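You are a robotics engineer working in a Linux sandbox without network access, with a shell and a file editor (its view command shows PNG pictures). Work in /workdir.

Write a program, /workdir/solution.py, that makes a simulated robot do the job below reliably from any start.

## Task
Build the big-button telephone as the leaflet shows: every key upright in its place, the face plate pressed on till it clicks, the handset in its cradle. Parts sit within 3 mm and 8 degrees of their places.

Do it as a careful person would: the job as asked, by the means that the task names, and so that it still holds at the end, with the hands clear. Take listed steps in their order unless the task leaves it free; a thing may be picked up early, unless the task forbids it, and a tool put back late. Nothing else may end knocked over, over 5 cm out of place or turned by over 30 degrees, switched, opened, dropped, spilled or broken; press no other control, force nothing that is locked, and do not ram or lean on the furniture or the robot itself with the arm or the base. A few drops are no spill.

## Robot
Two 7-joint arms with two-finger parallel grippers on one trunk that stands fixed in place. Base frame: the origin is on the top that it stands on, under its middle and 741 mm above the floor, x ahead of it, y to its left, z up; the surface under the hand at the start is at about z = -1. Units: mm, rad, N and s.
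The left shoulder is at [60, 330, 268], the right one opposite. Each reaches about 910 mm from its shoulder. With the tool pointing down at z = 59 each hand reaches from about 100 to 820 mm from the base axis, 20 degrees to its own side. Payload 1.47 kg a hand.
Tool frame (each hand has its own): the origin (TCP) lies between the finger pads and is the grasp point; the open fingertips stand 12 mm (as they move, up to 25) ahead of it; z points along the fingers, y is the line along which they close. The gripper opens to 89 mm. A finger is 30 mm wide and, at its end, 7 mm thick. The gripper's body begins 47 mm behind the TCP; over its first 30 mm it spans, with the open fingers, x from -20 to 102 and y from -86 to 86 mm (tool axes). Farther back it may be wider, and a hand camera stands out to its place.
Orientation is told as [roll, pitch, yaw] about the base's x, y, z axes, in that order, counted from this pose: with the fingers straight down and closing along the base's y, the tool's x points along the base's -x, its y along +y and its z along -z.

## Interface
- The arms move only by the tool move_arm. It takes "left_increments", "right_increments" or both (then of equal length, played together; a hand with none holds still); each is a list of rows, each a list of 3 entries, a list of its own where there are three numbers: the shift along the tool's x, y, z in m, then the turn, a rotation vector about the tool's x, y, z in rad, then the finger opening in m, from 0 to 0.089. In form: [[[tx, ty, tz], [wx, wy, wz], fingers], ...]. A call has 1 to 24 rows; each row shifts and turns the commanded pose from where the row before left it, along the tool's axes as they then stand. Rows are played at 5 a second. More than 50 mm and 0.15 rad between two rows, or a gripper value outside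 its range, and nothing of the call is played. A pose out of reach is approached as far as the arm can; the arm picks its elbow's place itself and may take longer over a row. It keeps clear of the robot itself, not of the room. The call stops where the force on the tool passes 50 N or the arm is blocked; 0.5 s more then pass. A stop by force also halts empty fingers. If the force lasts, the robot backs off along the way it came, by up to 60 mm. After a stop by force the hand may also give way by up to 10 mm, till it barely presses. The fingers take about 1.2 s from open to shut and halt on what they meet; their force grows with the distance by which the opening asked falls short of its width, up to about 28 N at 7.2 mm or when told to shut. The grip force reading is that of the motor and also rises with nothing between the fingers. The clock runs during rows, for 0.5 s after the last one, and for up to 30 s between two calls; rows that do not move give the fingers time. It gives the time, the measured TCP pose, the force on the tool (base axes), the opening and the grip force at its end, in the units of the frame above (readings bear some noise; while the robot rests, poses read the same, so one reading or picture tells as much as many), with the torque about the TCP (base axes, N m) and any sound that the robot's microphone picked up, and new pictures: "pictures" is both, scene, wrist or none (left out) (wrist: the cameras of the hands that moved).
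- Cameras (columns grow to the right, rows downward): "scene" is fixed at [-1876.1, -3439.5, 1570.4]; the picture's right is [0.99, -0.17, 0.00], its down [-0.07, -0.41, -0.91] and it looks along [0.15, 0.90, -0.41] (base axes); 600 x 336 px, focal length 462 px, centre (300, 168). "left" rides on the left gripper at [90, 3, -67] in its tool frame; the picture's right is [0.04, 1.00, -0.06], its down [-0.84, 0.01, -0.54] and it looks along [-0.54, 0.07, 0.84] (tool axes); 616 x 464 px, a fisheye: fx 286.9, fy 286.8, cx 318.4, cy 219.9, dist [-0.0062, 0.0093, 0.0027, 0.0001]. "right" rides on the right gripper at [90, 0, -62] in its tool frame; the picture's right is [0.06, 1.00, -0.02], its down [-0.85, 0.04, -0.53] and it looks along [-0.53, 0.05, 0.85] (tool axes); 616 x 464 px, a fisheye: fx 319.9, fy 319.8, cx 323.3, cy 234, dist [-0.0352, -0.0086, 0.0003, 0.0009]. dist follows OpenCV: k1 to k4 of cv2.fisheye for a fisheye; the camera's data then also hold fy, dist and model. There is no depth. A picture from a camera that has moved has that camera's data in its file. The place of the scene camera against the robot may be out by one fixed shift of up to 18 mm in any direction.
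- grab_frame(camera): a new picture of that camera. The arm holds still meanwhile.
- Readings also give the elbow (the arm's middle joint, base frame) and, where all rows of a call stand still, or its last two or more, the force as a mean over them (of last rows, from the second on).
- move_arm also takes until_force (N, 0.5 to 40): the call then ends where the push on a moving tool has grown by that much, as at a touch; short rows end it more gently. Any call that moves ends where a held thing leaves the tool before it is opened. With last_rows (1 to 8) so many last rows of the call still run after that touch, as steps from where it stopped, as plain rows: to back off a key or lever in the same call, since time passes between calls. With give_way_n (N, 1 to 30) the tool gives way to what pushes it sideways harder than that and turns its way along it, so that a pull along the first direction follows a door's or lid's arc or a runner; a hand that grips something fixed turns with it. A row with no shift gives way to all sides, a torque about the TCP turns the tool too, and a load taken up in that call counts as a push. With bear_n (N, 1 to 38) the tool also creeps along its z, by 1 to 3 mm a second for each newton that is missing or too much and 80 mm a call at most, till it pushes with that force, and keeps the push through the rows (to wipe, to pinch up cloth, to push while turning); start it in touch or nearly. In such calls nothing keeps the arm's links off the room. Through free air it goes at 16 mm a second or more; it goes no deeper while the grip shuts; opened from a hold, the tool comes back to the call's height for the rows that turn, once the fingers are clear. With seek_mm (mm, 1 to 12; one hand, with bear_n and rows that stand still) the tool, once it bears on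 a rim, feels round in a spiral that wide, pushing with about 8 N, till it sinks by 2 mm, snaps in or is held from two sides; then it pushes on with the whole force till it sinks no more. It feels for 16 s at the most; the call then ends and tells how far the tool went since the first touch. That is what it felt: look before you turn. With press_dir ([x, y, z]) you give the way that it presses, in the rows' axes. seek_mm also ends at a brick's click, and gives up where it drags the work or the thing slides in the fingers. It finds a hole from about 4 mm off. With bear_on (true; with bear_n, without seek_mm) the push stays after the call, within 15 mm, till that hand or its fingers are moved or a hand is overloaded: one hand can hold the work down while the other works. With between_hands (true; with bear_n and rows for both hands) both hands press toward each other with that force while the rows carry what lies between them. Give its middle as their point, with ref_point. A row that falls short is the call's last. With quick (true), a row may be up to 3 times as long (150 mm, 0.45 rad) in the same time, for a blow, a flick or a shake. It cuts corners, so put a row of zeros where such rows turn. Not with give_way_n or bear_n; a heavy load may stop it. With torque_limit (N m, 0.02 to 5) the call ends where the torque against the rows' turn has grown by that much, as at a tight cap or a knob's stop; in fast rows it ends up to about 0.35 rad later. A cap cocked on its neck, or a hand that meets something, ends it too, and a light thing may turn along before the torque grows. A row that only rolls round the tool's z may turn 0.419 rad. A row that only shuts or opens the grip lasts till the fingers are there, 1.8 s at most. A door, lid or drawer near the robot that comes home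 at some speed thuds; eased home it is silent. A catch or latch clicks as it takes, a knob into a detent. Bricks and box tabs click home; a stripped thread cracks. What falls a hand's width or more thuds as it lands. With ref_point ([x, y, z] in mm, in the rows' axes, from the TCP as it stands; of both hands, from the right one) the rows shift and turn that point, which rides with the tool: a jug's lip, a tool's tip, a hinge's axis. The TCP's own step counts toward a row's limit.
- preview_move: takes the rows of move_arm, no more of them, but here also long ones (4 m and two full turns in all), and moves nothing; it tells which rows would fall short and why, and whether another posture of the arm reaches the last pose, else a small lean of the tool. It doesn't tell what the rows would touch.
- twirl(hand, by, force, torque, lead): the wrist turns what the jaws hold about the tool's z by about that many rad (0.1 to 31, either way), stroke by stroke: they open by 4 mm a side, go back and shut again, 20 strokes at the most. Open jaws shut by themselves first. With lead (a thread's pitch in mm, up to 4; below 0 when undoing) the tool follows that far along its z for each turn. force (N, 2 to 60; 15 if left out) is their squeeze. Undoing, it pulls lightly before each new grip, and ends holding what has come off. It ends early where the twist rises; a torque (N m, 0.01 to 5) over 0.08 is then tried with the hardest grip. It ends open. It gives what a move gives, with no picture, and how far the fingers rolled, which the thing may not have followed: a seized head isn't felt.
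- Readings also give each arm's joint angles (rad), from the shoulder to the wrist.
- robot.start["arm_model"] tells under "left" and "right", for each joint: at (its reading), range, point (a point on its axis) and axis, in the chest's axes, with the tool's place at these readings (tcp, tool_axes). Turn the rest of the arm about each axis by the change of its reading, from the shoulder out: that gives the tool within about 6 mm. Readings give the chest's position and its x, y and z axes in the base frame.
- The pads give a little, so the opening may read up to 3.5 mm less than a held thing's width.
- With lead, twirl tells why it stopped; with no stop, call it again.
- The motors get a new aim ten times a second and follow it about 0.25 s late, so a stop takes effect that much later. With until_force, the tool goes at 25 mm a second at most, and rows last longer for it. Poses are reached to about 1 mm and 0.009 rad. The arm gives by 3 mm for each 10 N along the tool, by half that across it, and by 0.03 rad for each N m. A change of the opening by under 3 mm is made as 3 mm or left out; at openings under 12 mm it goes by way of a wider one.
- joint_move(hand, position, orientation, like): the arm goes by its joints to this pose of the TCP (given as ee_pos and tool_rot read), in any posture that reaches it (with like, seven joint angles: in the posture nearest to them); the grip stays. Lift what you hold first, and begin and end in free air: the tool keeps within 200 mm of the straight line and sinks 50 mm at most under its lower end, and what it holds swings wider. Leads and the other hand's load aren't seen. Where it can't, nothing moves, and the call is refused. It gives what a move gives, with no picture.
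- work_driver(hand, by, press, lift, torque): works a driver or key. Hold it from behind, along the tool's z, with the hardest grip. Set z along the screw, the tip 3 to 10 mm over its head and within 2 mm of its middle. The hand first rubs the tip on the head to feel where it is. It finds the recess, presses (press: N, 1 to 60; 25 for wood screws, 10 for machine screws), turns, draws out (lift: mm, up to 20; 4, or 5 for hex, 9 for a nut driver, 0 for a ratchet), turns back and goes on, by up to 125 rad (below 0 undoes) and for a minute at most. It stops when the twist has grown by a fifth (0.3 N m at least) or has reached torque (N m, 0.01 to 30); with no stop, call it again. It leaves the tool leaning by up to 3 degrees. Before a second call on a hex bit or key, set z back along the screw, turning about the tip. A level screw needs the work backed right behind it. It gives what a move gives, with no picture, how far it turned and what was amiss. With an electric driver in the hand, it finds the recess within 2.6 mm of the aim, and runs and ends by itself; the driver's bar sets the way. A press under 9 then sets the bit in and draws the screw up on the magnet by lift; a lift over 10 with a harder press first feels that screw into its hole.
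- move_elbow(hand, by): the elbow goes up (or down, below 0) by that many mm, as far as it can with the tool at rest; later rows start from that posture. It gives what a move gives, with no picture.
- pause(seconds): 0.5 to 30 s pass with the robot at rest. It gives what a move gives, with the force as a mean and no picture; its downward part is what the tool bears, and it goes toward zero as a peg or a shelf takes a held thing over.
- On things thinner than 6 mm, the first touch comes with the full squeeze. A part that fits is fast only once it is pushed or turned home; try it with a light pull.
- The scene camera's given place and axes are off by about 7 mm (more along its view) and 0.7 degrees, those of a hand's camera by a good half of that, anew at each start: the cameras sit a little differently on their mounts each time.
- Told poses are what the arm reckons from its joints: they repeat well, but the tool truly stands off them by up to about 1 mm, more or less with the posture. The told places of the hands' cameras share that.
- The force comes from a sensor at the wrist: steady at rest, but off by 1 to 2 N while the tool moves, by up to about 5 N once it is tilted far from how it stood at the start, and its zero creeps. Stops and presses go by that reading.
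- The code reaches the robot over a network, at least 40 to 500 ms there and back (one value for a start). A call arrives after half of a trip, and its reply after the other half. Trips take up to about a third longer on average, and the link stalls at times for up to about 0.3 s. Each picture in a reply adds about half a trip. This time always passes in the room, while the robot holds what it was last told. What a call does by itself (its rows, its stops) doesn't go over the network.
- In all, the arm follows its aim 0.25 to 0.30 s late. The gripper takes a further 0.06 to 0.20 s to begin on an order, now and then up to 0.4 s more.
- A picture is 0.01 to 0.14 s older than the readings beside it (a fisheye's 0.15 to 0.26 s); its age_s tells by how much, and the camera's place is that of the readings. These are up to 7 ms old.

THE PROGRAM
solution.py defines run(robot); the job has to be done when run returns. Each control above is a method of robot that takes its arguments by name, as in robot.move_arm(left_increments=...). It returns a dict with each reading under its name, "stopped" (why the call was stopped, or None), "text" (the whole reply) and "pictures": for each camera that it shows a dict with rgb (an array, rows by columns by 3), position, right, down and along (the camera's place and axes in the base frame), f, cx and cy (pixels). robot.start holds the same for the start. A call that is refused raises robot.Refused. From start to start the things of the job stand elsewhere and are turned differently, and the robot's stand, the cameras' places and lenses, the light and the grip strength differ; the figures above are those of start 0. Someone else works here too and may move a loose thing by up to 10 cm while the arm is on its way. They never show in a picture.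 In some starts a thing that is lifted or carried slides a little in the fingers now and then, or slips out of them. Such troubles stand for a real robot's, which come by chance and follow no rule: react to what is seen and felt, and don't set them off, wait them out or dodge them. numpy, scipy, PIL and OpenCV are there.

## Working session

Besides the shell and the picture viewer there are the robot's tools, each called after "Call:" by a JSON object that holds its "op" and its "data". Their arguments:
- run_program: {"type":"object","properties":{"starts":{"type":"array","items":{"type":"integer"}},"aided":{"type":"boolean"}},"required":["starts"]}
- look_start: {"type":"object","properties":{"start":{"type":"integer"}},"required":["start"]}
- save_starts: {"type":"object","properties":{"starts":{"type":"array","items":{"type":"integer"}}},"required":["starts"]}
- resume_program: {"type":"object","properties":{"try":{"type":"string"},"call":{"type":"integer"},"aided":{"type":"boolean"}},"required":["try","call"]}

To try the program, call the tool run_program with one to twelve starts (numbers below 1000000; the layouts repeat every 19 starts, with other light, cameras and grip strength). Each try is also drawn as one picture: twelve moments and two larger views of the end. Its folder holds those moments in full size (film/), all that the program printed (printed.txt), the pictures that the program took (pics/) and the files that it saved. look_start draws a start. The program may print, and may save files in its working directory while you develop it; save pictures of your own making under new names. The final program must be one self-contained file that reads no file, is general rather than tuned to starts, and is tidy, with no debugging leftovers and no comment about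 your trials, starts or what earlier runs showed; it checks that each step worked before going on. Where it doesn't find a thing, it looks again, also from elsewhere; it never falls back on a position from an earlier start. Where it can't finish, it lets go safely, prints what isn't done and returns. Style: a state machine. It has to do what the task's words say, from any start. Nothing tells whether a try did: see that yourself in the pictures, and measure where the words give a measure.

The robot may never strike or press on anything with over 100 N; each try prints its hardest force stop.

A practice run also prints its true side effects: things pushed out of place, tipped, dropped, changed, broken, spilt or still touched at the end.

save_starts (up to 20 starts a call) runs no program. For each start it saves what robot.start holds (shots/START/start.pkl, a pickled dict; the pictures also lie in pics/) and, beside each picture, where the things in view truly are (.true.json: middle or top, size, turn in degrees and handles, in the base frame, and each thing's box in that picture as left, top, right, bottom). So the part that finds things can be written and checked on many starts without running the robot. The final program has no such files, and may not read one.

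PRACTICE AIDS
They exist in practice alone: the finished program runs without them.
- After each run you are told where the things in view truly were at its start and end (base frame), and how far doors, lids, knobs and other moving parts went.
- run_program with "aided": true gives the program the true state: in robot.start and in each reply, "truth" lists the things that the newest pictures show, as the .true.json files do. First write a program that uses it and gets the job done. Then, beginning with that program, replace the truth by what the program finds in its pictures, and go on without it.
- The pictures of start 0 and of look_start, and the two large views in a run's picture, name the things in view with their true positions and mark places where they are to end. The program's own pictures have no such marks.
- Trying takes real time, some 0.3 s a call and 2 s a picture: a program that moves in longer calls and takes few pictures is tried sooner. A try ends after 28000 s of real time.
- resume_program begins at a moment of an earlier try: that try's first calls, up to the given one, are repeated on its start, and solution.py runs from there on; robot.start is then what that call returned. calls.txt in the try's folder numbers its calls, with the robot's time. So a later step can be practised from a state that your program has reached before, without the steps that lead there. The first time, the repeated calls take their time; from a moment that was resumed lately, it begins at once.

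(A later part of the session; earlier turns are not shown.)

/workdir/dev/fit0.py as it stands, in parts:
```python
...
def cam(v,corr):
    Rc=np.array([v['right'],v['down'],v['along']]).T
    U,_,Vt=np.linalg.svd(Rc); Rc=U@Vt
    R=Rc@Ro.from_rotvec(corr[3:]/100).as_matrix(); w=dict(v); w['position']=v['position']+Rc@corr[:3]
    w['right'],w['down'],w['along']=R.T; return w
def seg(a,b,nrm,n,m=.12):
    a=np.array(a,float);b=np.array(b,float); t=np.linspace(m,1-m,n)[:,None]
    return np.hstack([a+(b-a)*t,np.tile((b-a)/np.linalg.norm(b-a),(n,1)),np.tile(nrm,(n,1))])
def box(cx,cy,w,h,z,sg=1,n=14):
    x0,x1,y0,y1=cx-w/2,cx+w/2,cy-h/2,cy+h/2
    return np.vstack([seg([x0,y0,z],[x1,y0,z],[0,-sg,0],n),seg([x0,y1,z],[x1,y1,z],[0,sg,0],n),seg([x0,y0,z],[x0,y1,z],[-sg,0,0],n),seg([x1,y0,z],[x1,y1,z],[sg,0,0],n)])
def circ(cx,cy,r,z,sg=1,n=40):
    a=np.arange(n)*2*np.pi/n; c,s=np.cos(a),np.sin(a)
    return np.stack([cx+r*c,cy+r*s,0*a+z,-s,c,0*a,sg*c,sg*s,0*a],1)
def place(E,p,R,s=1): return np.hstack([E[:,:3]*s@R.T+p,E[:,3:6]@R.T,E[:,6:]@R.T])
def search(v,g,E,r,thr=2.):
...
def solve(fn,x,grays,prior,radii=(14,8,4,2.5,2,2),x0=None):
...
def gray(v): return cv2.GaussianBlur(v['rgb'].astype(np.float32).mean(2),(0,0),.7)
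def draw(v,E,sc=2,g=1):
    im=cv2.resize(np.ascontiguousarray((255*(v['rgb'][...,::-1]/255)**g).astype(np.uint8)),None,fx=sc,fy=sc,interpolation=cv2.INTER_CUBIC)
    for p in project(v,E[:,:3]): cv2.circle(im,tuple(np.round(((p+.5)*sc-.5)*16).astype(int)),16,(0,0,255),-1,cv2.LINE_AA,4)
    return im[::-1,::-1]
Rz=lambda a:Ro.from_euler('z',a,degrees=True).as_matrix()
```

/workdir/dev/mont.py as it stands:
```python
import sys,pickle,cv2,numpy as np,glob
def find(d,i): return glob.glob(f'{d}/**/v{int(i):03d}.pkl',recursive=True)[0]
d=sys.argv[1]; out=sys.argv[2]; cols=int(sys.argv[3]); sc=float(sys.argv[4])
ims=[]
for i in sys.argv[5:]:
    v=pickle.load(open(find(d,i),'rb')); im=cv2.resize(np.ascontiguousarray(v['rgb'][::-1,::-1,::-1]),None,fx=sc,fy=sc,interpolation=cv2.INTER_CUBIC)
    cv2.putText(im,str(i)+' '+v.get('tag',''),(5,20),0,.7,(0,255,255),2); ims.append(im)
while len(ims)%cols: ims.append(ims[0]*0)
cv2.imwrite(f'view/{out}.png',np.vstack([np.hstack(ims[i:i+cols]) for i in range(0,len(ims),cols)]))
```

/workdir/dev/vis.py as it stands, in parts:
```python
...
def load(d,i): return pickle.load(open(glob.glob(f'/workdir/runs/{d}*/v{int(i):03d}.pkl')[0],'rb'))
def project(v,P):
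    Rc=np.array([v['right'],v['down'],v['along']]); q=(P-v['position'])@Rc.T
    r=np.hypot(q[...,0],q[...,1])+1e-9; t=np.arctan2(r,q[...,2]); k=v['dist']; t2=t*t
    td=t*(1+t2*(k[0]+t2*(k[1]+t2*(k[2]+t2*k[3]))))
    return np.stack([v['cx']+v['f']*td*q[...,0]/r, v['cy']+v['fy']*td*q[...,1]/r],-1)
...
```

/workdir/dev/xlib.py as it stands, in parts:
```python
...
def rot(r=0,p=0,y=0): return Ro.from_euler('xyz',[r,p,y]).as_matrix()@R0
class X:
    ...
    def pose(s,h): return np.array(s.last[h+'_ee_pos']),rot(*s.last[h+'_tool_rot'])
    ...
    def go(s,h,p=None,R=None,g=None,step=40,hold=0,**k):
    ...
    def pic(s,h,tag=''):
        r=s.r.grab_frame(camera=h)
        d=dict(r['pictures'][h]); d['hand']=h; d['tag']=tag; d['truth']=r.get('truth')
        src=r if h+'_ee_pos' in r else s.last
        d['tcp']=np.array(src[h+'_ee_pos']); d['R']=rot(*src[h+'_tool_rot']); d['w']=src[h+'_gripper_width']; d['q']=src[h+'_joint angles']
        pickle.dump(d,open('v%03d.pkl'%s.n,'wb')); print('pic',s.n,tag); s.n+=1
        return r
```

```bash
cd /workdir/dev; cat > fit2.py <<'E'
from fit0 import *
X,V=pickle.load(open('cal5.pkl','rb')); G=[gray(v) for v in V]
P,R=X[:3],Rz(X[3])
def stems(g):
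    return np.vstack([box(g[0]+(c-1)*g[2],g[1]+(1.5-r)*g[3],g[4],g[5],g[6],-1,3) for r in range(4) for c in range(3)])
fn=lambda g:[(v,place(stems(g),P,R)) for v in V]
g=solve(fn,np.array([35.7,-35,33,26.3,10,7,9.]),G,np.ones(7)*3,(5,3,2,2)); print('stems',g); gs=g
def ring(g): return np.vstack([circ(g[0],g[1],g[2],g[4],1),circ(g[0],g[1],g[3],g[4],-1)])
fn=lambda g:[(v,place(ring(g),P,R)) for v in V]
g=solve(fn,np.array([-68,-.5,19,21.5,4.]),G,np.ones(5)*3,(5,3,2,2)); print('ring',g)
def outer(g): return box(*g,-1)
fn=lambda g:[(v,place(outer(g),P,R)) for v in V]
g=solve(fn,np.array([0,0,208,194,0.]),G,np.ones(5)*3,(5,3,2,2)); print('outer',g)
fn=lambda g:[(v,place(box(*g),P,R)) for v in V]
for i in range(4): print('rect',solve(fn,np.r_[X[16+4*i:20+4*i],0],G,np.ones(5)*3,(3,2,2)))
# fingers
def tip(w): return 12+np.sqrt(55**2-(w/2-8.98)**2)-42.04
def fing(w):
    z=tip(w); E=[]
    for s in(1,-1):
        y=s*w/2;o=s*(w/2+7)
        E+=[seg([15,y,z],[-15,y,z],[0,0,1],8,0),seg([-15,y,z],[-15,y,z-30],[-1,0,0],8,0),seg([15,o,z],[15,o,z-30],[0,s,0],8,0),seg([15,y,z],[15,o,z],[0,0,1],3,0)]
    return np.vstack(E)
a=[draw(V[i],place(fing(88.8),V[i]['tcp'],V[i]['R']),3,.5)[:650] for i in(0,7)]
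cv2.imwrite('../view/a.png',np.vstack(a))
E
python3 fit2.py
```

```text
n 2226 med 0.32393789011470275 inl 0.8337825696316262
stems [ 35.66 -34.93  32.62  25.76   9.23   6.59  10.08]
n 1113 med 0.14701276792243545 inl 0.9694519317160827
ring [-68.2   -0.35  18.12  20.74   3.89]
n 764 med 0.1632007375804812 inl 0.9620418848167539
outer [  1.02  -0.51 206.52 192.95  -1.54]
n 867 med 0.10423815273413144 inl 0.994232987312572
rect [ 35.68 -35.    98.88 102.87   0.1 ]
n 1059 med 0.12107521433265836 inl 0.9943342776203966
rect [ 35.67  56.03 110.58  55.18  -0.08]
n 808 med 0.13353000955557326 inl 0.9752475247524752
rect [-68.03  65.81  49.28  50.17   0.08]
n 630 med 0.12141758562919865 inl 0.9873015873015873
rect [-68.25 -66.73  49.39  50.46  -0.09]
```

View /workdir/view/a.png

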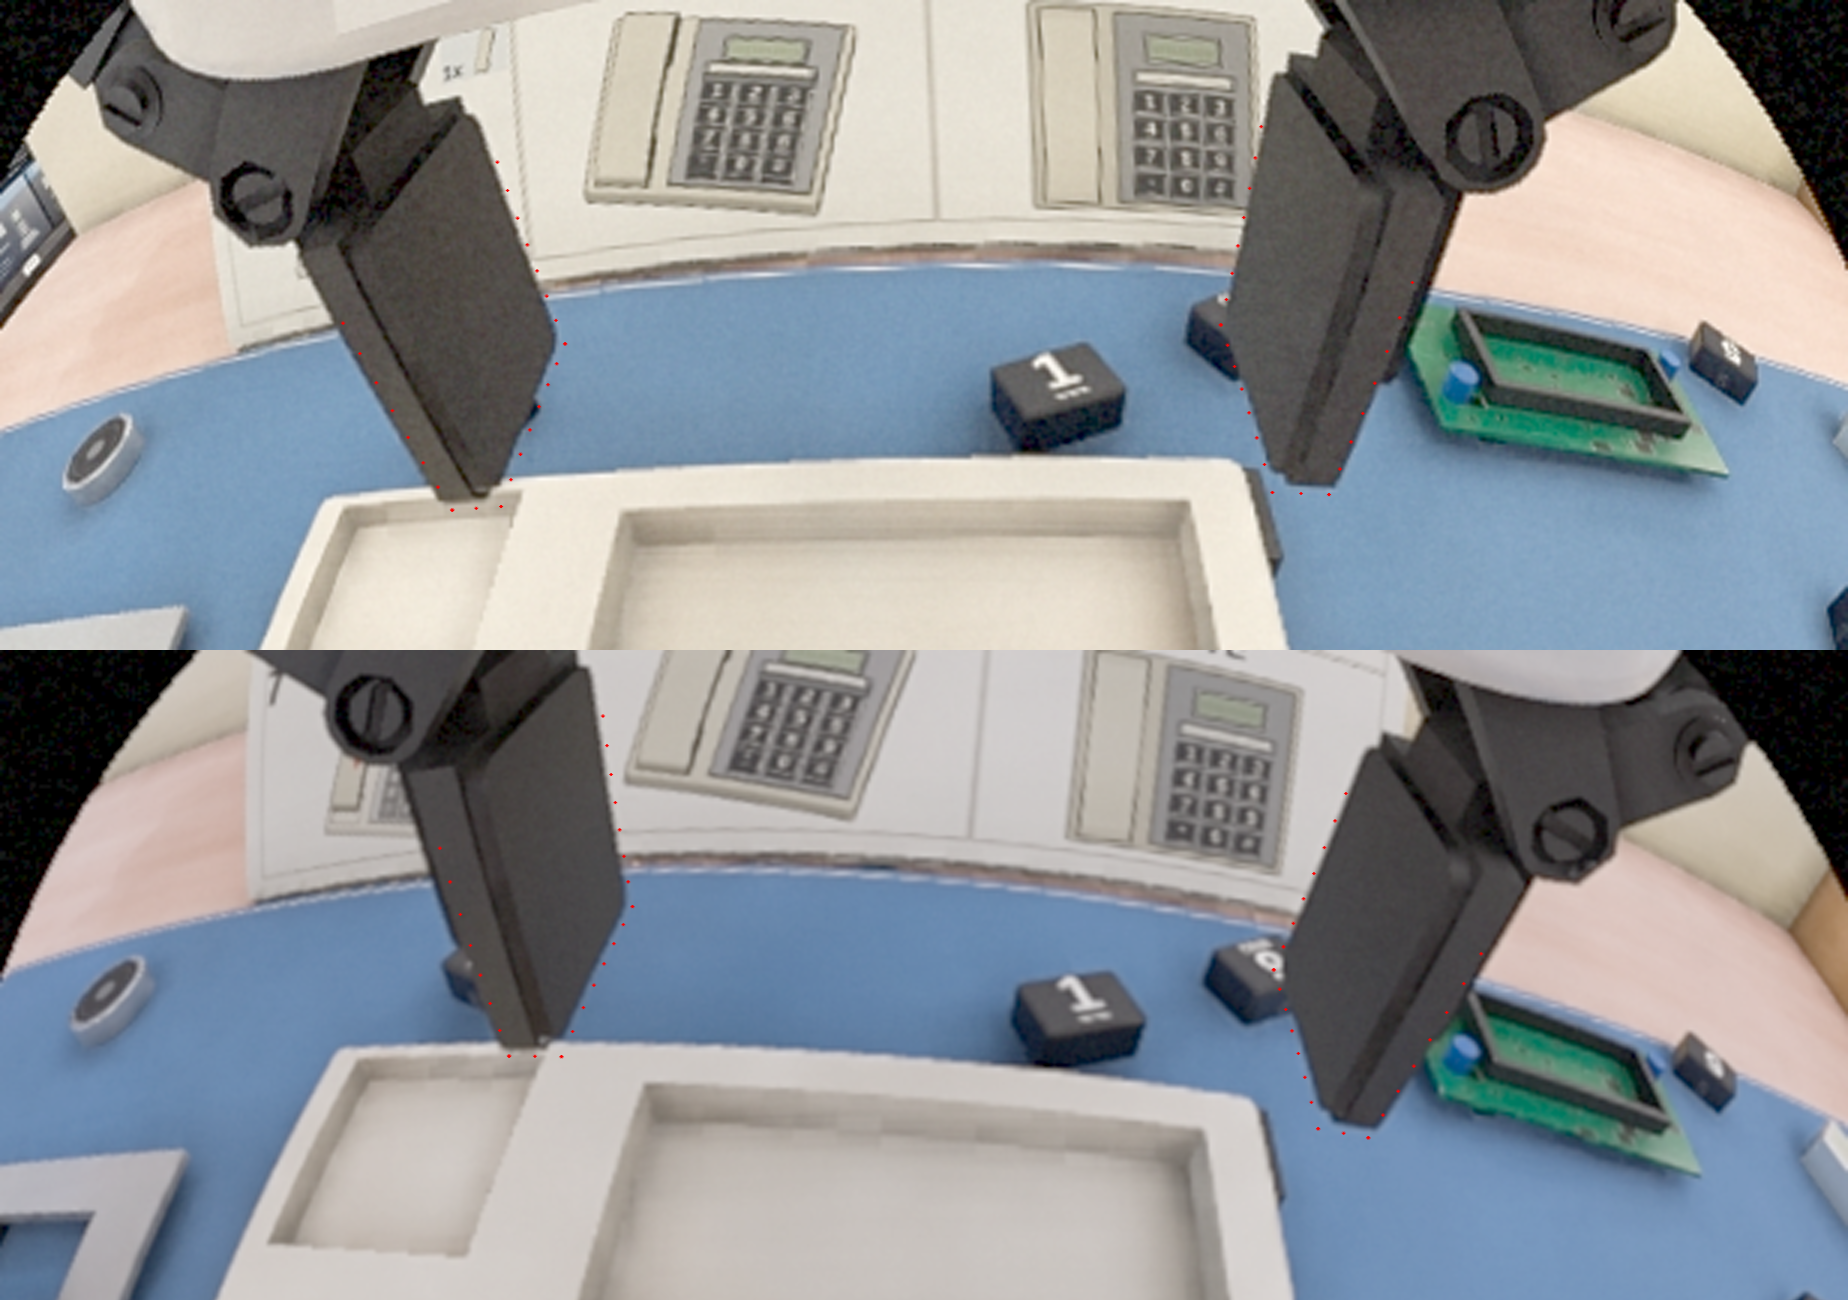

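```bash
cd /workdir/dev; python3 - <<'E'
import pickle
for s in (0,1,5,6,18):
    st=pickle.load(open(f'../shots/{s}/start.pkl','rb')); print(s,[st['arm_model'][h]['point'][0] for h in('left','right')],st['chest position'])
from fit0 import *
X,_=pickle.load(open('cal5.pkl','rb'))
V=[cam(load(*a),X[10:16]) for a in(('003',21),('004',2),('003',23))]+[cam(load('003',11),X[4:10])]; G=[cv2.GaussianBlur(v['rgb'][...,2].astype(np.float32),(0,0),.7) for v in V]
def sil(v,p,R,h,r=1.):
    c=R.T@(v['position']-p); E=[]
    for a in range(3):
        i,j=(a+1)%3,(a+2)%3
        for si in(1,-1):
            for sj in(1,-1):
                if (si*v['c0'][i]>h0[i])!=(sj*v['c0'][j]>h0[j]):
                    q=np.zeros(3); q[i]=si*(h[i]-r); q[j]=sj*(h[j]-r); t=np.eye(3)[a]; n=np.cross(t,c-q); n/=np.linalg.norm(n); n*=np.sign(n[i]*si+n[j]*sj)
                    E.append(seg(q+r*n-t*h[a],q+r*n+t*h[a],n,8,.2))
    return place(np.vstack(E),p,R)
h0=np.array([13.4,10,6.9])
for v in V: v['c0']=Rz(163).T@(v['position']-[319,-49,6])
fn=lambda x:[(v,sil(v,x[:3],Rz(x[3]),x[4:7])) for v in V]
x=solve(fn,np.r_[319,-49,6,163,h0],G,np.ones(7)*3,(6,3,2,2)); print(x,2*x[4:7])
E
cd ..; cat > dev/x4.py <<'E'
def run(robot):
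    x=X(robot)
    h='right'
    x.go('left',[420,330,250],rot(0,0,.5))
    r=robot.move_elbow(hand='left',by=200); x.last=r; print(r['left_joint angles'],r['left_elbow'],r['time'],r['text'].split('\n')[-1])
    x.go(h,[319,-49,80],rot(0,0,np.radians(-107)),g=42)
    r=robot.move_elbow(hand='right',by=200); x.last=r; print(r['right_joint angles'],r['right_elbow'],r['time'])
    for rows in ([[[.1,0,0],[0,0,0],.04]],[[[.1,0,0],[0,0,0],.04],[[.15,-.2,0],[0,0,0],.04],[[0,0,0],[0,0,3],.04]],[[[0,.7,0],[0,0,0],.04]],[[[-.05,-.31,0],[0,0,0],.04]]):
        r=robot.preview_move(right_increments=rows); print({k:v for k,v in r.items() if k!='truth'})
    Rk=rot(0,0,np.radians(KY+90))
    x.go(h,[KX,KYY,50],Rk,hold=1); x.go(h,[KX,KYY,32],Rk,hold=1)
    x.go(h,g=12); x.pic(h)
    x.go(h,[KX,KYY,80],Rk)
    a=np.radians(-89.6); Rb=Ro.from_euler('z',a).as_matrix(); S=np.array([330.34,106.88,21.21])+Rb@[35.67,-34.97+1.5*25.76,10.1]; print('stem',S)
    R=rot(0,0,a+np.pi/2)
    x.go(h,[S[0],S[1],80],R); x.go(h,[S[0],S[1],69],R,hold=2); x.pic(h)
    def mv(d,n=1,hold=1,g=.012,w=(0,0,0),**k):
        x.last=L=robot.move_arm(right_increments=[[(R.T@np.array(d)/1000/n).tolist(),(R.T@np.array(w)/n).tolist(),g]]*n+[[[0,0,0],[0,0,0],g]]*hold,**k)
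        print('M',L['time'],np.array(d),np.array(L['right_ee_pos'])-S,L['right_tool_rot'],L['right_contact_force'],L['right_wrist_torque'],L['right_gripper_width'],L['stopped'],[l for l in L['text'].split('\n')[20:]])
    cur=np.zeros(2)
    for o in ([0,0],[1,0],[2,0],[-1,0],[-2,0],[0,1],[0,2],[0,-1],[0,-2]):
        mv(np.r_[o-cur,0]); cur=np.array(o,float)
        mv([0,0,-6],4,2); mv([0,0,6],1,0)
    x.pic(h)
    for o in ([2,1.5],[-1.5,-2]):
        mv(np.r_[o-cur,-2])
        mv([0,0,0],1,3,bear_n=6,seek_mm=4); x.pic(h)
        p,_=x.pose(h); x.go(h,[p[0],p[1],69],R,step=4); x.go(h,[S[0],S[1],69],R); cur=np.zeros(2)
    for w in ([.009,0,0],[.009,0,0],[-.018,.009,0],[0,-.009,0]): mv([0,0,0],w=w)
    mv([0,0,-2]); mv([0,0,0],1,3,bear_n=6,seek_mm=4)
    x.go(h,g=35); p,_=x.pose(h); x.go(h,[p[0],p[1],90],R); x.pic(h)
    # pictures of the hand
    x.go(h,[330,-60,110],rot(0,0,-1.57),g=30)
    x.go('left',[330,150,260],rot(-1.1,0,0)@Ro.from_euler('z',0).as_matrix()); x.pic('left')
    x.go('left',[430,230,230],rot(-1.4,0,0)); x.pic('left')
    x.go(h,[330,-60,110],rot(0,0,0)); x.pic('left')
    x.go('left',[330,230,250],rot(-1.4,0,-.8)); x.pic('left')
    x.go('left',[330,100,350],rot(-1.4,0,-1.2)); x.pic('left')
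E
```

```text
0 [[60.0, 330.0, 0.0], [60.0, -330.0, 0.0]] [0.0, 0.1, 268.1]
1 [[60.0, 330.0, 0.0], [60.0, -330.0, 0.0]] [-0.1, 0.1, 267.8]
5 [[60.0, 330.0, 0.0], [60.0, -330.0, 0.0]] [0.1, 0.0, 268.0]
6 [[60.0, 330.0, 0.0], [60.0, -330.0, 0.0]] [-0.1, 0.1, 268.1]
18 [[60.0, 330.0, 0.0], [60.0, -330.0, 0.0]] [-0.0, 0.1, 268.1]
n 192 med 0.15536255793992615 inl 0.9583333333333334
[319.15 -48.76   6.39 162.91  13.09   9.68   6.69] [26.17 19.36 13.38]
```

```bash
cd /workdir; (cat dev/xlib.py; echo "KX,KYY,KY=319.15,-48.76,162.9"; cat dev/x4.py) > solution.py
```

```text
(no output)
```

Call:
{"op": "run_program", "data": {"starts": [5], "aided": true}}

```text
start 5: the program ran to its end; ended at 132 s after 74 calls; force stops 0; side effects: none; picture: runs/007_start5/film.png
truly, at the start (base frame, mm): telephone circuit board middle [479.0, -116.0, 11.0], turned -93.0 degrees; display module middle [465.0, -305.0, 8.0], turned 36.0 degrees; speaker capsule middle [475.0, 360.0, 5.0], turned 4.0 degrees; one keycap middle [459.0, 37.0, 6.0], turned -66.0 degrees; two keycap middle [319.0, -49.0, 6.0], turned 163.0 degrees; three keycap middle [394.0, -207.0, 6.0], turned -19.0 degrees; five keycap middle [509.0, -212.0, 6.0], turned 55.0 degrees; six keycap middle [489.0, -15.0, 6.0], turned 123.0 degrees; seven keycap middle [200.0, -146.0, 6.0], turned 110.0 degrees; eight keycap middle [467.0, 185.0, 6.0], turned 64.0 degrees; star keycap middle [312.0, -167.0, 6.0], turned 5.0 degrees; hash keycap middle [132.0, -225.0, -2.0], turned 81.0 degrees; cordless handset middle [345.0, 500.0, 20.0], turned -69.0 degrees; face plate middle [311.0, 316.0, 15.0], turned -88.0 degrees; telephone leaflet middle [633.0, 133.0, 119.0], turned -89.0 degrees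; telephone base middle [330.0, 106.0, 16.0], turned -90.0 degrees
truly, at the end (base frame, mm): telephone circuit board middle [478.0, -116.0, 11.0], turned -93.0 degrees; display module middle [465.0, -305.0, 8.0], turned 36.0 degrees; speaker capsule middle [475.0, 360.0, 5.0], turned 4.0 degrees; one keycap middle [459.0, 37.0, 6.0], turned -66.0 degrees; two keycap middle [336.0, 67.0, 34.0], turned -92.0 degrees; three keycap middle [394.0, -207.0, 6.0], turned -19.0 degrees; four keycap middle [49.0, -207.0, -2.0], turned -74.0 degrees; five keycap middle [508.0, -212.0, 6.0], turned 55.0 degrees; six keycap middle [488.0, -15.0, 6.0], turned 123.0 degrees; seven keycap middle [200.0, -146.0, 6.0], turned 110.0 degrees; eight keycap middle [467.0, 185.0, 6.0], turned 64.0 degrees; nine keycap middle [60.0, 81.0, -2.0], turned -158.0 degrees; star keycap middle [312.0, -167.0, 6.0], turned 5.0 degrees; zero keycap middle [61.0, -134.0, -2.0], turned -45.0 degrees; hash keycap middle [132.0, -225.0, -2.0], turned 81.0 degrees; cordless handset middle [345.0, 500.0, 20.0], turned -69.0 degrees
-2.5, -3.2] w 26.7 27.3 j [1.012, 0.29, -0.045, 2.173, 0.01, 0.681, -2.182] None
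M 95.7 [0 0 0] [ 1.34 -2.84 37.09] [0.003, 0.0, -0.003] [2.6, -3.6, -3.3] [-0.22, -0.09, -0.02] 26.7 None []
M 97.0 [0 0 0] [ 1.64 -2.84 37.39] [0.015, -0.006, 0.002] [2.5, -3.3, -3.4] [-0.17, -0.09, -0.04] 26.7 None []
M 98.2 [0 0 0] [ 1.54 -2.34 38.59] [-0.002, 0.005, -0.002] [2.2, -3.4, -2.7] [-0.11, -0.12, -0.03] 26.7 None []
M 99.4 [0 0 0] [ 1.14 -2.44 38.39] [-0.003, -0.003, 0.004] [1.9, -2.1, -3.4] [-0.15, -0.12, -0.05] 26.7 None []
M 100.6 [ 0  0 -2] [ 1.64 -2.34 35.99] [-0.002, -0.003, 0.004] [1.4, -2.6, -2.9] [-0.16, -0.12, -0.01] 26.7 None []
M 111.3 [0 0 0] [ 1.54 -4.54 28.49] [0.028, -0.005, -0.028] [2.2, -0.1, -0.5] [-0.07, -0.08, -0.03] 26.7 stopped in row 4 (right hand): it sank and bears again, or is held from two sides; the commanded pose is now the measured one ['the right tool went since the first touch: [-0.9, -2.1, -0.6]', 'chest position: [0.1, 0.0, 268.0]', 'chest axes: [[1.0, 0.0, 0.0], [0.0, 1.0, 0.0], [0.0, 0.0, 1.0]]', 'stopped in row 4 (right hand): it sank and bears again, or is held from two sides; the commanded pose is now the measured one']
right t 112.9 to [335.8  66.7  59.8] err [-1.6 -0.2 -0.1] [0. 0. 0.] F [-0.1, 0.5, -0.1] w 34.9 0.1 j [0.976, 0.288, -0.014, 2.217, 0.026, 0.609, -2.171] None
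right t 114.1 to [334.2  66.5  90. ] err [ 0.1 -0.1  0.2] [0.11 0.12 0.  ] F [-0.4, 0.4, -0.5] w 34.9 0.0 j [0.97, 0.237, -0.007, 2.175, 0.005, 0.73, -2.187] None
pic 5 
right t 117.6 to [330 -60 110] err [0.3 0.3 0.4] [ 0.23 -0.17 -0.23] F [-0.3, 0.3, -0.1] w 30.0 0.1 j [0.897, -0.105, -0.112, 2.531, -0.019, 0.709, -0.768] None
left t 120.2 to [330 150 260] err [-0.2 -0.6 -0.5] [-0.06  0.   -0.11] F [0.1, 0.3, -0.1] w 88.8 0.0 j [1.033, -1.127, -1.023, 2.862, 0.253, 0.749, -3.063] None
pic 6 
left t 122.2 to [430 230 230] err [0.4 1.2 0.4] [ 0.23 -0.11 -0.11] F [0.3, 1.0, -0.4] w 88.8 0.0 j [1.319, -1.525, -1.583, 2.491, -0.171, 0.908, -3.061] None
pic 7 
right t 125.8 to [330 -60 110] err [-0.6 -0.9  0. ] [-0.4   0.11  0.23] F [-0.3, 0.6, -0.4] w 30.0 0.0 j [0.958, -0.101, -0.171, 2.525, -0.033, 0.723, -2.334] None
pic 8 
left t 128.2 to [330 230 250] err [0.2 0.  0.3] [-0.52  0.21  0.23] F [1.4, 0.0, 0.1] w 88.8 0.1 j [1.677, -1.702, -1.48, 2.171, -0.206, 1.691, -3.014] None
pic 9 
left t 131.1 to [330 100 350] err [-0.3  0.4 -1.6] [ 0.2  -0.04  0.17] F [1.5, 0.1, -0.3] w 88.8 0.0 j [2.346, -1.602, -1.288, 1.841, -0.082, 1.761, -2.883] None
pic 10
```

```bash
cd /workdir; sed 's/  */ /g; s/.chest position.*//' runs/007_start5/printed.txt | cut -c1-620 | head -56;  python3 dev/mont.py runs/007_start5 a 3 1 1 2 3 4 6 7 8 9 10
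```

```text
left t 1.7 to [420 330 250] err [-0.4 0.8 -0.3] [0.09 0.31 0.11] F [0.0, 0.5, 0.3] w 88.8 0.1 j [0.625, -0.454, -0.543, 2.347, -0.246, 1.204, -2.421] None
[0.398, -0.41, -0.347, 2.353, -0.15, 1.185, -2.506] [1.0, 374.0, 555.8] 3.0 chest axes: [[1.0, 0.0, 0.0], [0.0, 1.0, 0.0], [0.0, 0.0, 1.0]]
right t 6.7 to [319 -49 80] err [-0.5 0.4 0.5] [-0.19 0.18 0.09] F [0.0, -0.2, 0.2] w 42.0 0.0 j [1.086, -0.024, -0.258, 2.548, -0.01, 0.62, -0.44] None
[1.086, -0.026, -0.258, 2.55, -0.012, 0.62, -0.442] [92.1, -297.8, 562.0] 7.7
{'stopped': None, 'text': 'every row is in reach', 'every row is in reach': '', 'pictures': {}}
{'stopped': None, 'text': 'every row is in reach', 'every row is in reach': '', 'pictures': {}}
{'stopped': None, 'text': 'right hand would fall short: row 1 (row 1: the arm is stretched; short by 230.0 mm and 0.0 rad; no clear posture reaches the last pose from here)', 'right hand would fall short': 'row 1 (row 1: the arm is stretched; short by 230.0 mm and 0.0 rad; no clear posture reaches the last pose from here)', 'pictures': {}}
{'stopped': None, 'text': "right hand would fall short: row 1 (row 1: the arm would meet the robot's body; short by 74.0 mm and 0.0 rad; no clear posture reaches the last pose from here)", 'right hand would fall short': "row 1 (row 1: the arm would meet the robot's body; short by 74.0 mm and 0.0 rad; no clear posture reaches the last pose from here)", 'pictures': {}}
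right t 10.0 to [319.15 -48.76 50. ] err [ 0.65 -0.54 0. ] [-0.11 0.03 -0.21] F [-0.3, 0.2, 0.0] w 42.0 0.0 j [1.079, 0.066, -0.251, 2.564, 0.033, 0.515, -0.468] None
right t 11.2 to [319.15 -48.76 32. ] err [-0.55 0.46 -0.2 ] [ 0. 0. -0.21] F [-0.1, 0.3, 0.2] w 42.0 0.0 j [1.075, 0.124, -0.237, 2.569, 0.066, 0.454, -0.489] None
right t 12.8 to [318.6 -48.3 31.8] err [0.2 0.2 0.3] [ 0.06 -0.2 0.23] F [-0.1, 0.2, 0.7] w 26.7 27.9 j [1.075, 0.122, -0.237, 2.573, 0.061, 0.449, -0.489] None
pic 0 
right t 14.4 to [319.15 -48.76 80. ] err [ 0.15 -0.44 0.6 ] [0.14 0.08 0.01] F [0.1, 0.4, 0.0] w 26.7 28.0 j [1.068, -0.026, -0.246, 2.552, -0.007, 0.613, -0.443] None
stem [334.26 71.24 31.31]
right t 17.9 to [334.26 71.24 80. ] err [-0.26 -0.04 -1.1 ] [-0.12 0.11 -0.11] F [-0.2, 0.2, 0.1] w 26.7 28.0 j [1.056, 0.272, -0.086, 2.164, 0.037, 0.707, -2.203] None
right t 19.3 to [334.26 71.24 69. ] err [ 0.34 0.26 -0.1 ] [0. 0. 0.29] F [0.1, 0.1, 0.0] w 26.7 27.6 j [1.051, 0.293, -0.082, 2.169, 0.038, 0.679, -2.211] None
pic 1 
M 20.9 [0. 0. 0.] [ 0.34 0.36 37.69] [0.0, 0.0, 0.012] [0.0, 0.1, -0.2] [-0.02, 0.0, 0.0] 26.7 None [
M 22.8 [ 0 0 -6] [ 0.24 0.16 31.69] [0.0, 0.0, 0.012] [-0.6, 0.3, -0.1] [-0.04, 0.0, 0.0] 26.7 None [
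M 23.8 [0 0 6] [-0.06 0.76 38.49] [0.0, 0.0, 0.012] [-0.2, -0.1, -0.4] [0.01, -0.03, 0.0] 26.7 None []
M 25.0 [1. 0. 0.] [ 1.14 0.46 38.09] [0.0, 0.0, 0.012] [-0.1, -0.3, -0.5] [0.04, -0.01, 0.0] 26.7 None []
M 27.1 [ 0 0 -6] [ 1.24 0.66 32.69] [0.0, 0.0, 0.012] [-1.1, -0.2, 0.8] [0.0, -0.02, 0.0] 26.7 None [
M 28.1 [0 0 6] [ 1.34 0.36 37.69] [0.0, 0.0, 0.012] [-0.2, 0.0, -0.3] [-0.01, -0.03, 0.0] 26.7 None []
M 29.3 [1. 0. 0.] [ 2.34 0.76 37.49] [0.0, 0.0, 0.012] [-0.3, 0.1, -0.1] [-0.01, -0.04, 0.0] 26.7 None []
M 31.3 [ 0 0 -6] [ 2.04 0.96 33.29] [0.0, 0.0, 0.012] [-0.4, 0.0, 2.5] [-0.06, 0.0, 0.0] 26.7 None [
M 32.3 [0 0 6] [ 2.14 0.86 37.09] [0.0, 0.0, 0.012] [-0.5, 0.0, -0.3] [0.0, -0.07, 0.0] 26.7 None []
M 33.5 [-3. 0. 0.] [-0.76 0.86 38.39] [0.0, 0.0, 0.012] [-0.2, 0.2, -0.1] [-0.03, -0.02, 0.0] 26.7 None []
M 35.5 [ 0 0 -6] [-0.76 0.46 31.99] [0.0, 0.0, 0.012] [-0.3, -0.1, 0.0] [0.02, -0.04, 0.0] 26.7 None [
M 36.5 [0 0 6] [-0.76 0.46 38.19] [0.0, 0.0, 0.012] [-0.3, 0.4, 0.5] [-0.06, -0.04, 0.0] 26.7 None []
M 37.9 [-1. 0. 0.] [-1.56 0.46 37.99] [0.0, 0.0, 0.012] [-0.2, 0.3, -0.1] [-0.05, -0.03, 0.0] 26.7 None []
M 39.9 [ 0 0 -6] [-1.76 0.36 32.39] [0.0, 0.0, 0.012] [0.0, 0.3, -0.2] [-0.04, -0.03, 0.0] 26.7 None [
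M 40.9 [0 0 6] [-1.76 0.16 37.79] [0.0, 0.0, 0.012] [0.2, 0.1, -0.4] [-0.01, 0.03, 0.0] 26.7 None []
M 42.0 [2. 1. 0.] [ 0.54 1.56 38.19] [0.0, 0.0, 0.012] [-0.3, 0.3, -0.3] [-0.04, -0.04, 0.0] 26.7 None []
M 44.0 [ 0 0 -6] [ 0.64 1.16 32.29] [0.0, 0.0, 0.012] [-0.3, -0.2, 0.0] [0.01, -0.05, 0.0] 26.7 None [
M 45.0 [0 0 6] [-0.26 2.06 38.09] [0.0, 0.0, 0.012] [-0.4, 0.3, -0.2] [-0.04, -0.06, 0.0] 26.7 None []
M 46.2 [0. 1. 0.] [-0.36 2.06 37.89] [0.0, 0.0, 0.012] [-0.4, 0.1, -0.4] [-0.02, -0.06, 0.0] 26.7 None []
M 48.2 [ 0 0 -6] [ 0.74 2.86 33.39] [0.0, 0.0, 0.012] [-0.7, -0.6, 3.1] [-0.07, 0.0, 0.0] 26.7 None [
M 49.3 [0 0 6] [ 0.54 2.36 37.69] [0.0, 0.0, 0.012] [-0.2, 0.1, -0.1] [-0.02, -0.03, 0.0] 26.7 None []
M 50.5 [ 0. -3. 0.] [ 0.04 -0.34 37.59] [0.0, 0.0, 0.012] [-0.2, 0.2, -0.5] [-0.04, -0.04, 0.0] 26.7 None []
M 52.5 [ 0 0 -6] [ 0.24 -0.44 31.99] [0.0, 0.0, 0.012] [-0.2, 0.4, -0.2] [-0.06, -0.03, 0.0] 26.7 None [
M 53.5 [0 0 6] [ 0.04 -0.44 38.29] [0.0, 0.0, 0.012] [-0.2, 0.2, 0.0] [-0.03, -0.03, 0.0] 26.7 None []
M 54.6 [ 0. -1. 0.] [ 0.34 -1.44 38.29] [0.0, 0.0, 0.012] [-0.2, 0.4, -0.5] [-0.06, -0.03, 0.0] 26.7 None []
M 56.6 [ 0 0 -6] [ 0.24 -1.34 32.29] [0.002, 0.0, 0.012] [-0.1, 0.5, 0.1] [-0.01, -0.04, 0.0] 26.7 None [
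M 57.6 [0 0 6] [-0.06 -1.64 37.99] [0.0, 0.0, 0.012] [0.1, 0.4, -0.3] [-0.06, 0.02, 0.0] 26.7 None []
pic 2 
M 59.1 [ 2. 3.5 -2. ] [ 1.84 1.76 35.39] [0.0, 0.0, 0.012] [0.0, 0.1, -0.3] [0.0, 0.0, 0.0] 26.7 None []
M 70.1 [0 0 0] [ 0.24 -0.84 26.49] [0.004, -0.004, 0.012] [0.1, 1.5, 0.5] [-0.04, -0.02, -0.01] 26.7 stopped in row 4 (right hand): it sank and bears again, or is held from two sides; the commanded pose is now the measured one ['the right tool went since the first touch: [-2.1, -3.2, -6.7]', 
pic 3 
right t 71.9 to [334.5 70.4 69. ] err [-0.4 -0.7 -1.5] [ 0.12 -0.11 -0.23] F [-0.8, 1.3, -5.0] w 26.7 27.9 j [1.052, 0.29, -0.084, 2.18, 0.038, 0.67, -2.204] None
right t 72.9 to [334.26 71.24 69. ] err [0.64 0.36 0.8 ] [-0. 0.29 0.23] F [0.5, 0.0, -3.7] w 26.7 27.9 j [1.047, 0.295, -0.08, 2.164, 0.044, 0.688, -2.215] None
M 74.1 [-1.5 -2. -2. ] [-1.06 -1.34 36.19] [0.0, 0.005, 0.012] [0.5, 0.7, -3.8] [-0.07, -0.07, -0.01] 26.7 None []
M 91.7 [0 0 0] [ 1.34 -0.44 28.79] [-0.005, 0.011, 0.024] [-8.9, -1.4, 7.3] [-0.13, 0.21, -0.02] 26.7 None ['the right tool went since the first touch: [2.2, 0.8, -3.4]', 
pic 4 
right t 93.5 to [335.6 70.8 69. ] err [ 5.6 -1. -2.7] [ 0.12 -0.57 -0.17] F [-0.1, 1.0, -4.0] w 26.7 28.3 j [1.009, 0.3, -0.049, 2.169, 0.01, 0.663, -2.192] None
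right t 94.5 to [334.26 71.24 69. ] err [ 1.64 -2.34 0. ] [-0.29 -0.29 -0.29] F [1.8, -2.5, -3.2] w 26.7 27.3 j [1.012, 0.29, -0.045, 2.173, 0.01, 0.681, -2.182] None
M 95.7 [0 0 0] [ 1.34 -2.84 37.09] [0.003, 0.0, -0.003] [2.6, -3.6, -3.3] [-0.22, -0.09, -0.02] 26.7 None []
```

View /workdir/view/a.png

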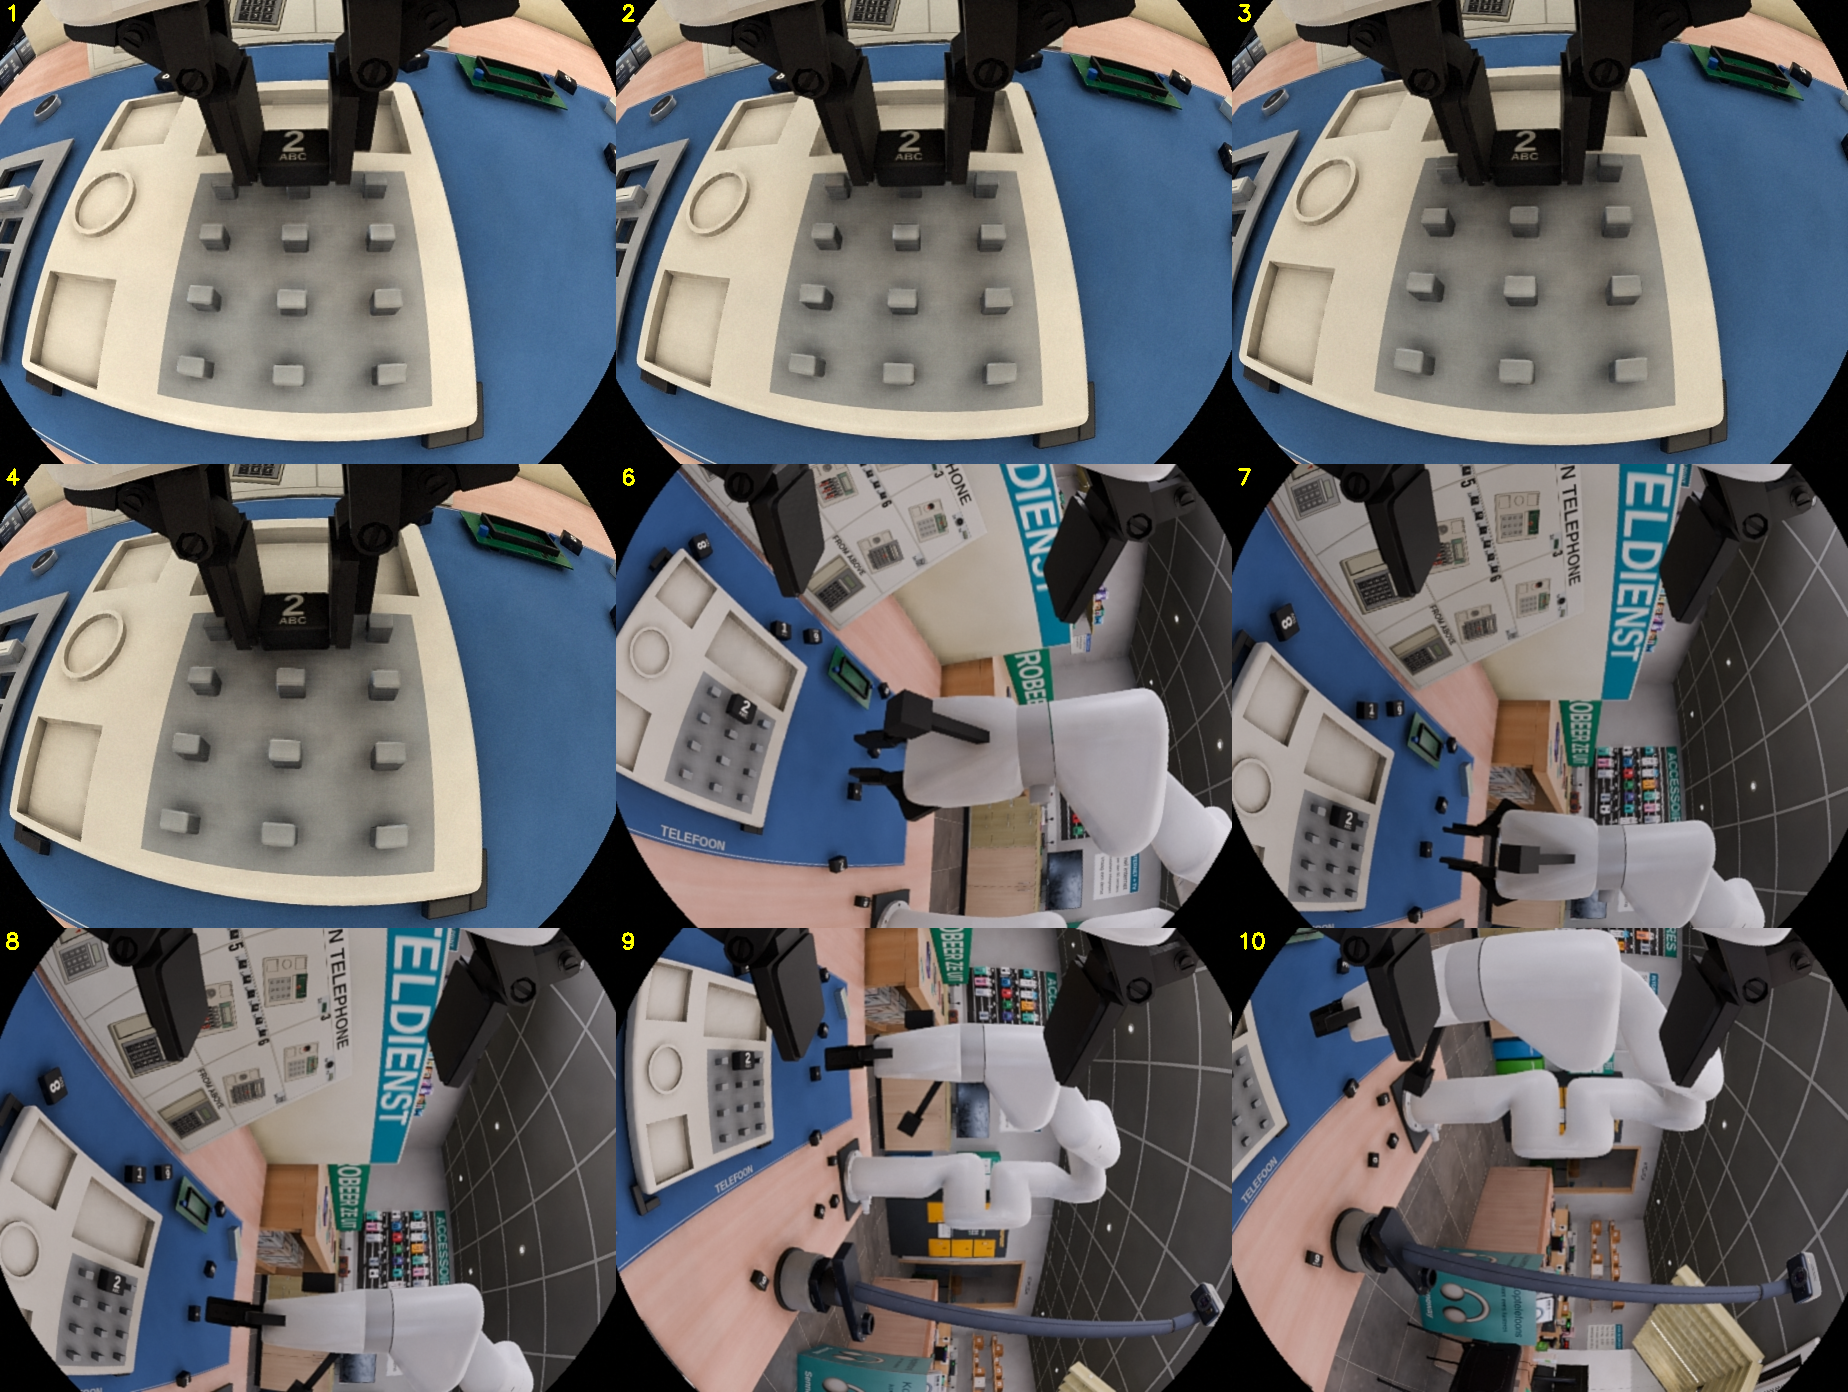

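```bash
cd /workdir; mkdir -p src
cd dev; cat > fit3.py <<'E'
from fit0 import *
X,V=pickle.load(open('cal5.pkl','rb'))
V=[V[i] for i in(0,1,2,6,7,8,9,13)]+[cam(load(*a),X[10:16]) for a in(('004',2),('004',3),('007',5),('007',1))]
G=[cv2.GaussianBlur(v['rgb'][...,2].astype(np.float32),(0,0),.7) for v in V]
def tip(w): return 12+np.sqrt(55**2-(w/2-8.98)**2)-42.04
def fing(w,g):
    z=tip(w); E=[]
    for s in(1,-1):
        y=s*(w/2+g[0]);o=s*(w/2+7+g[1])
        E+=[seg([10,y,z+g[2]],[-10,y,z+g[2]],[0,0,1],8,0),seg([-15+g[3],y,z-4],[-15+g[3],y,z-30],[-1,0,0],8,0),seg([15+g[4],o,z-2],[15+g[4],o,z-16],[0,s,0],8,0),seg([15+g[4],y+3*s,z],[15+g[4],o-s,z],[0,0,1],5,0)]
    return np.vstack(E)
fn=lambda x:[(v,place(fing(v['w'],x),v['tcp']+v['R']@(x[5:8] if v['hand']=='left' else x[8:11]),v['R'])) for v in V]
x=solve(fn,np.zeros(11),G,np.r_[.01,1,1,1,.01,[2]*6],(6,3,2,2)); print(x)
x=solve(fn,np.zeros(11),G,np.r_[1,1,1,1,.01,[2]*6],(6,3,2,2)); print(x)
for (v,E),g in zip(fn(x),G):
    m,n,ok=search(v,g,E,2); e=np.where(ok,((project(v,E[:,:3])-m)*n).sum(1),np.nan)
    print(v['hand'],v['w'],np.array([np.nanmedian(a) for a in np.split(e,np.cumsum([8,8,8,5,8,8,8]))]))
E
python3 fit3.py 2>/dev/null
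```

```text
n 672 med 0.3499457717504324 inl 0.7946428571428571
[-0.    0.25  0.36  0.21  0.    0.7   0.28 -1.9   0.4  -0.02 -1.65]
n 671 med 0.31482072709071995 inl 0.7630402384500745
[-0.2   0.23  0.09  0.61 -0.    0.74  0.28 -1.94  0.48 -0.01 -1.73]
right 88.8 [ 0.29  0.26 -1.01 -0.09 -0.2  -0.09 -0.09 -0.09]
right 88.8 [ 0.14  0.36 -0.96  0.51 -0.75 -0.43  0.29 -0.33]
right 88.8 [-0.22 -0.33 -0.21 -0.02  0.14  0.02 -0.07  0.36]
right 88.8 [ 0.38  0.14 -0.52  0.26 -0.14 -0.53  0.23  0.54]
left 88.8 [-0.75 -0.14  0.25 -0.23  0.41  0.14 -0.35  0.41]
left 88.8 [ 0.16  0.37 -0.44  0.52 -0.08  0.09  0.02 -0.22]
left 88.8 [ 0.18  0.21 -0.09  0.4   0.1  -0.54  0.38  0.82]
left 88.8 [-0.24 -0.09  0.08 -0.05 -0.16  0.01  0.18 -0.12]
right 36.0 [-0.16 -0.46  0.79  0.69  1.07  0.81  0.05  0.66]
right 36.0 [-0.86 -0.45  0.53 -0.98  0.7   0.87 -0.03 -0.95]
right 34.9 [-0.33  0.06 -0.13 -0.92  1.01  1.13 -0.16 -1.36]
right 26.7 [-1.44 -0.91  1.43 -0.08  1.8   0.21  1.24 -0.12]
```

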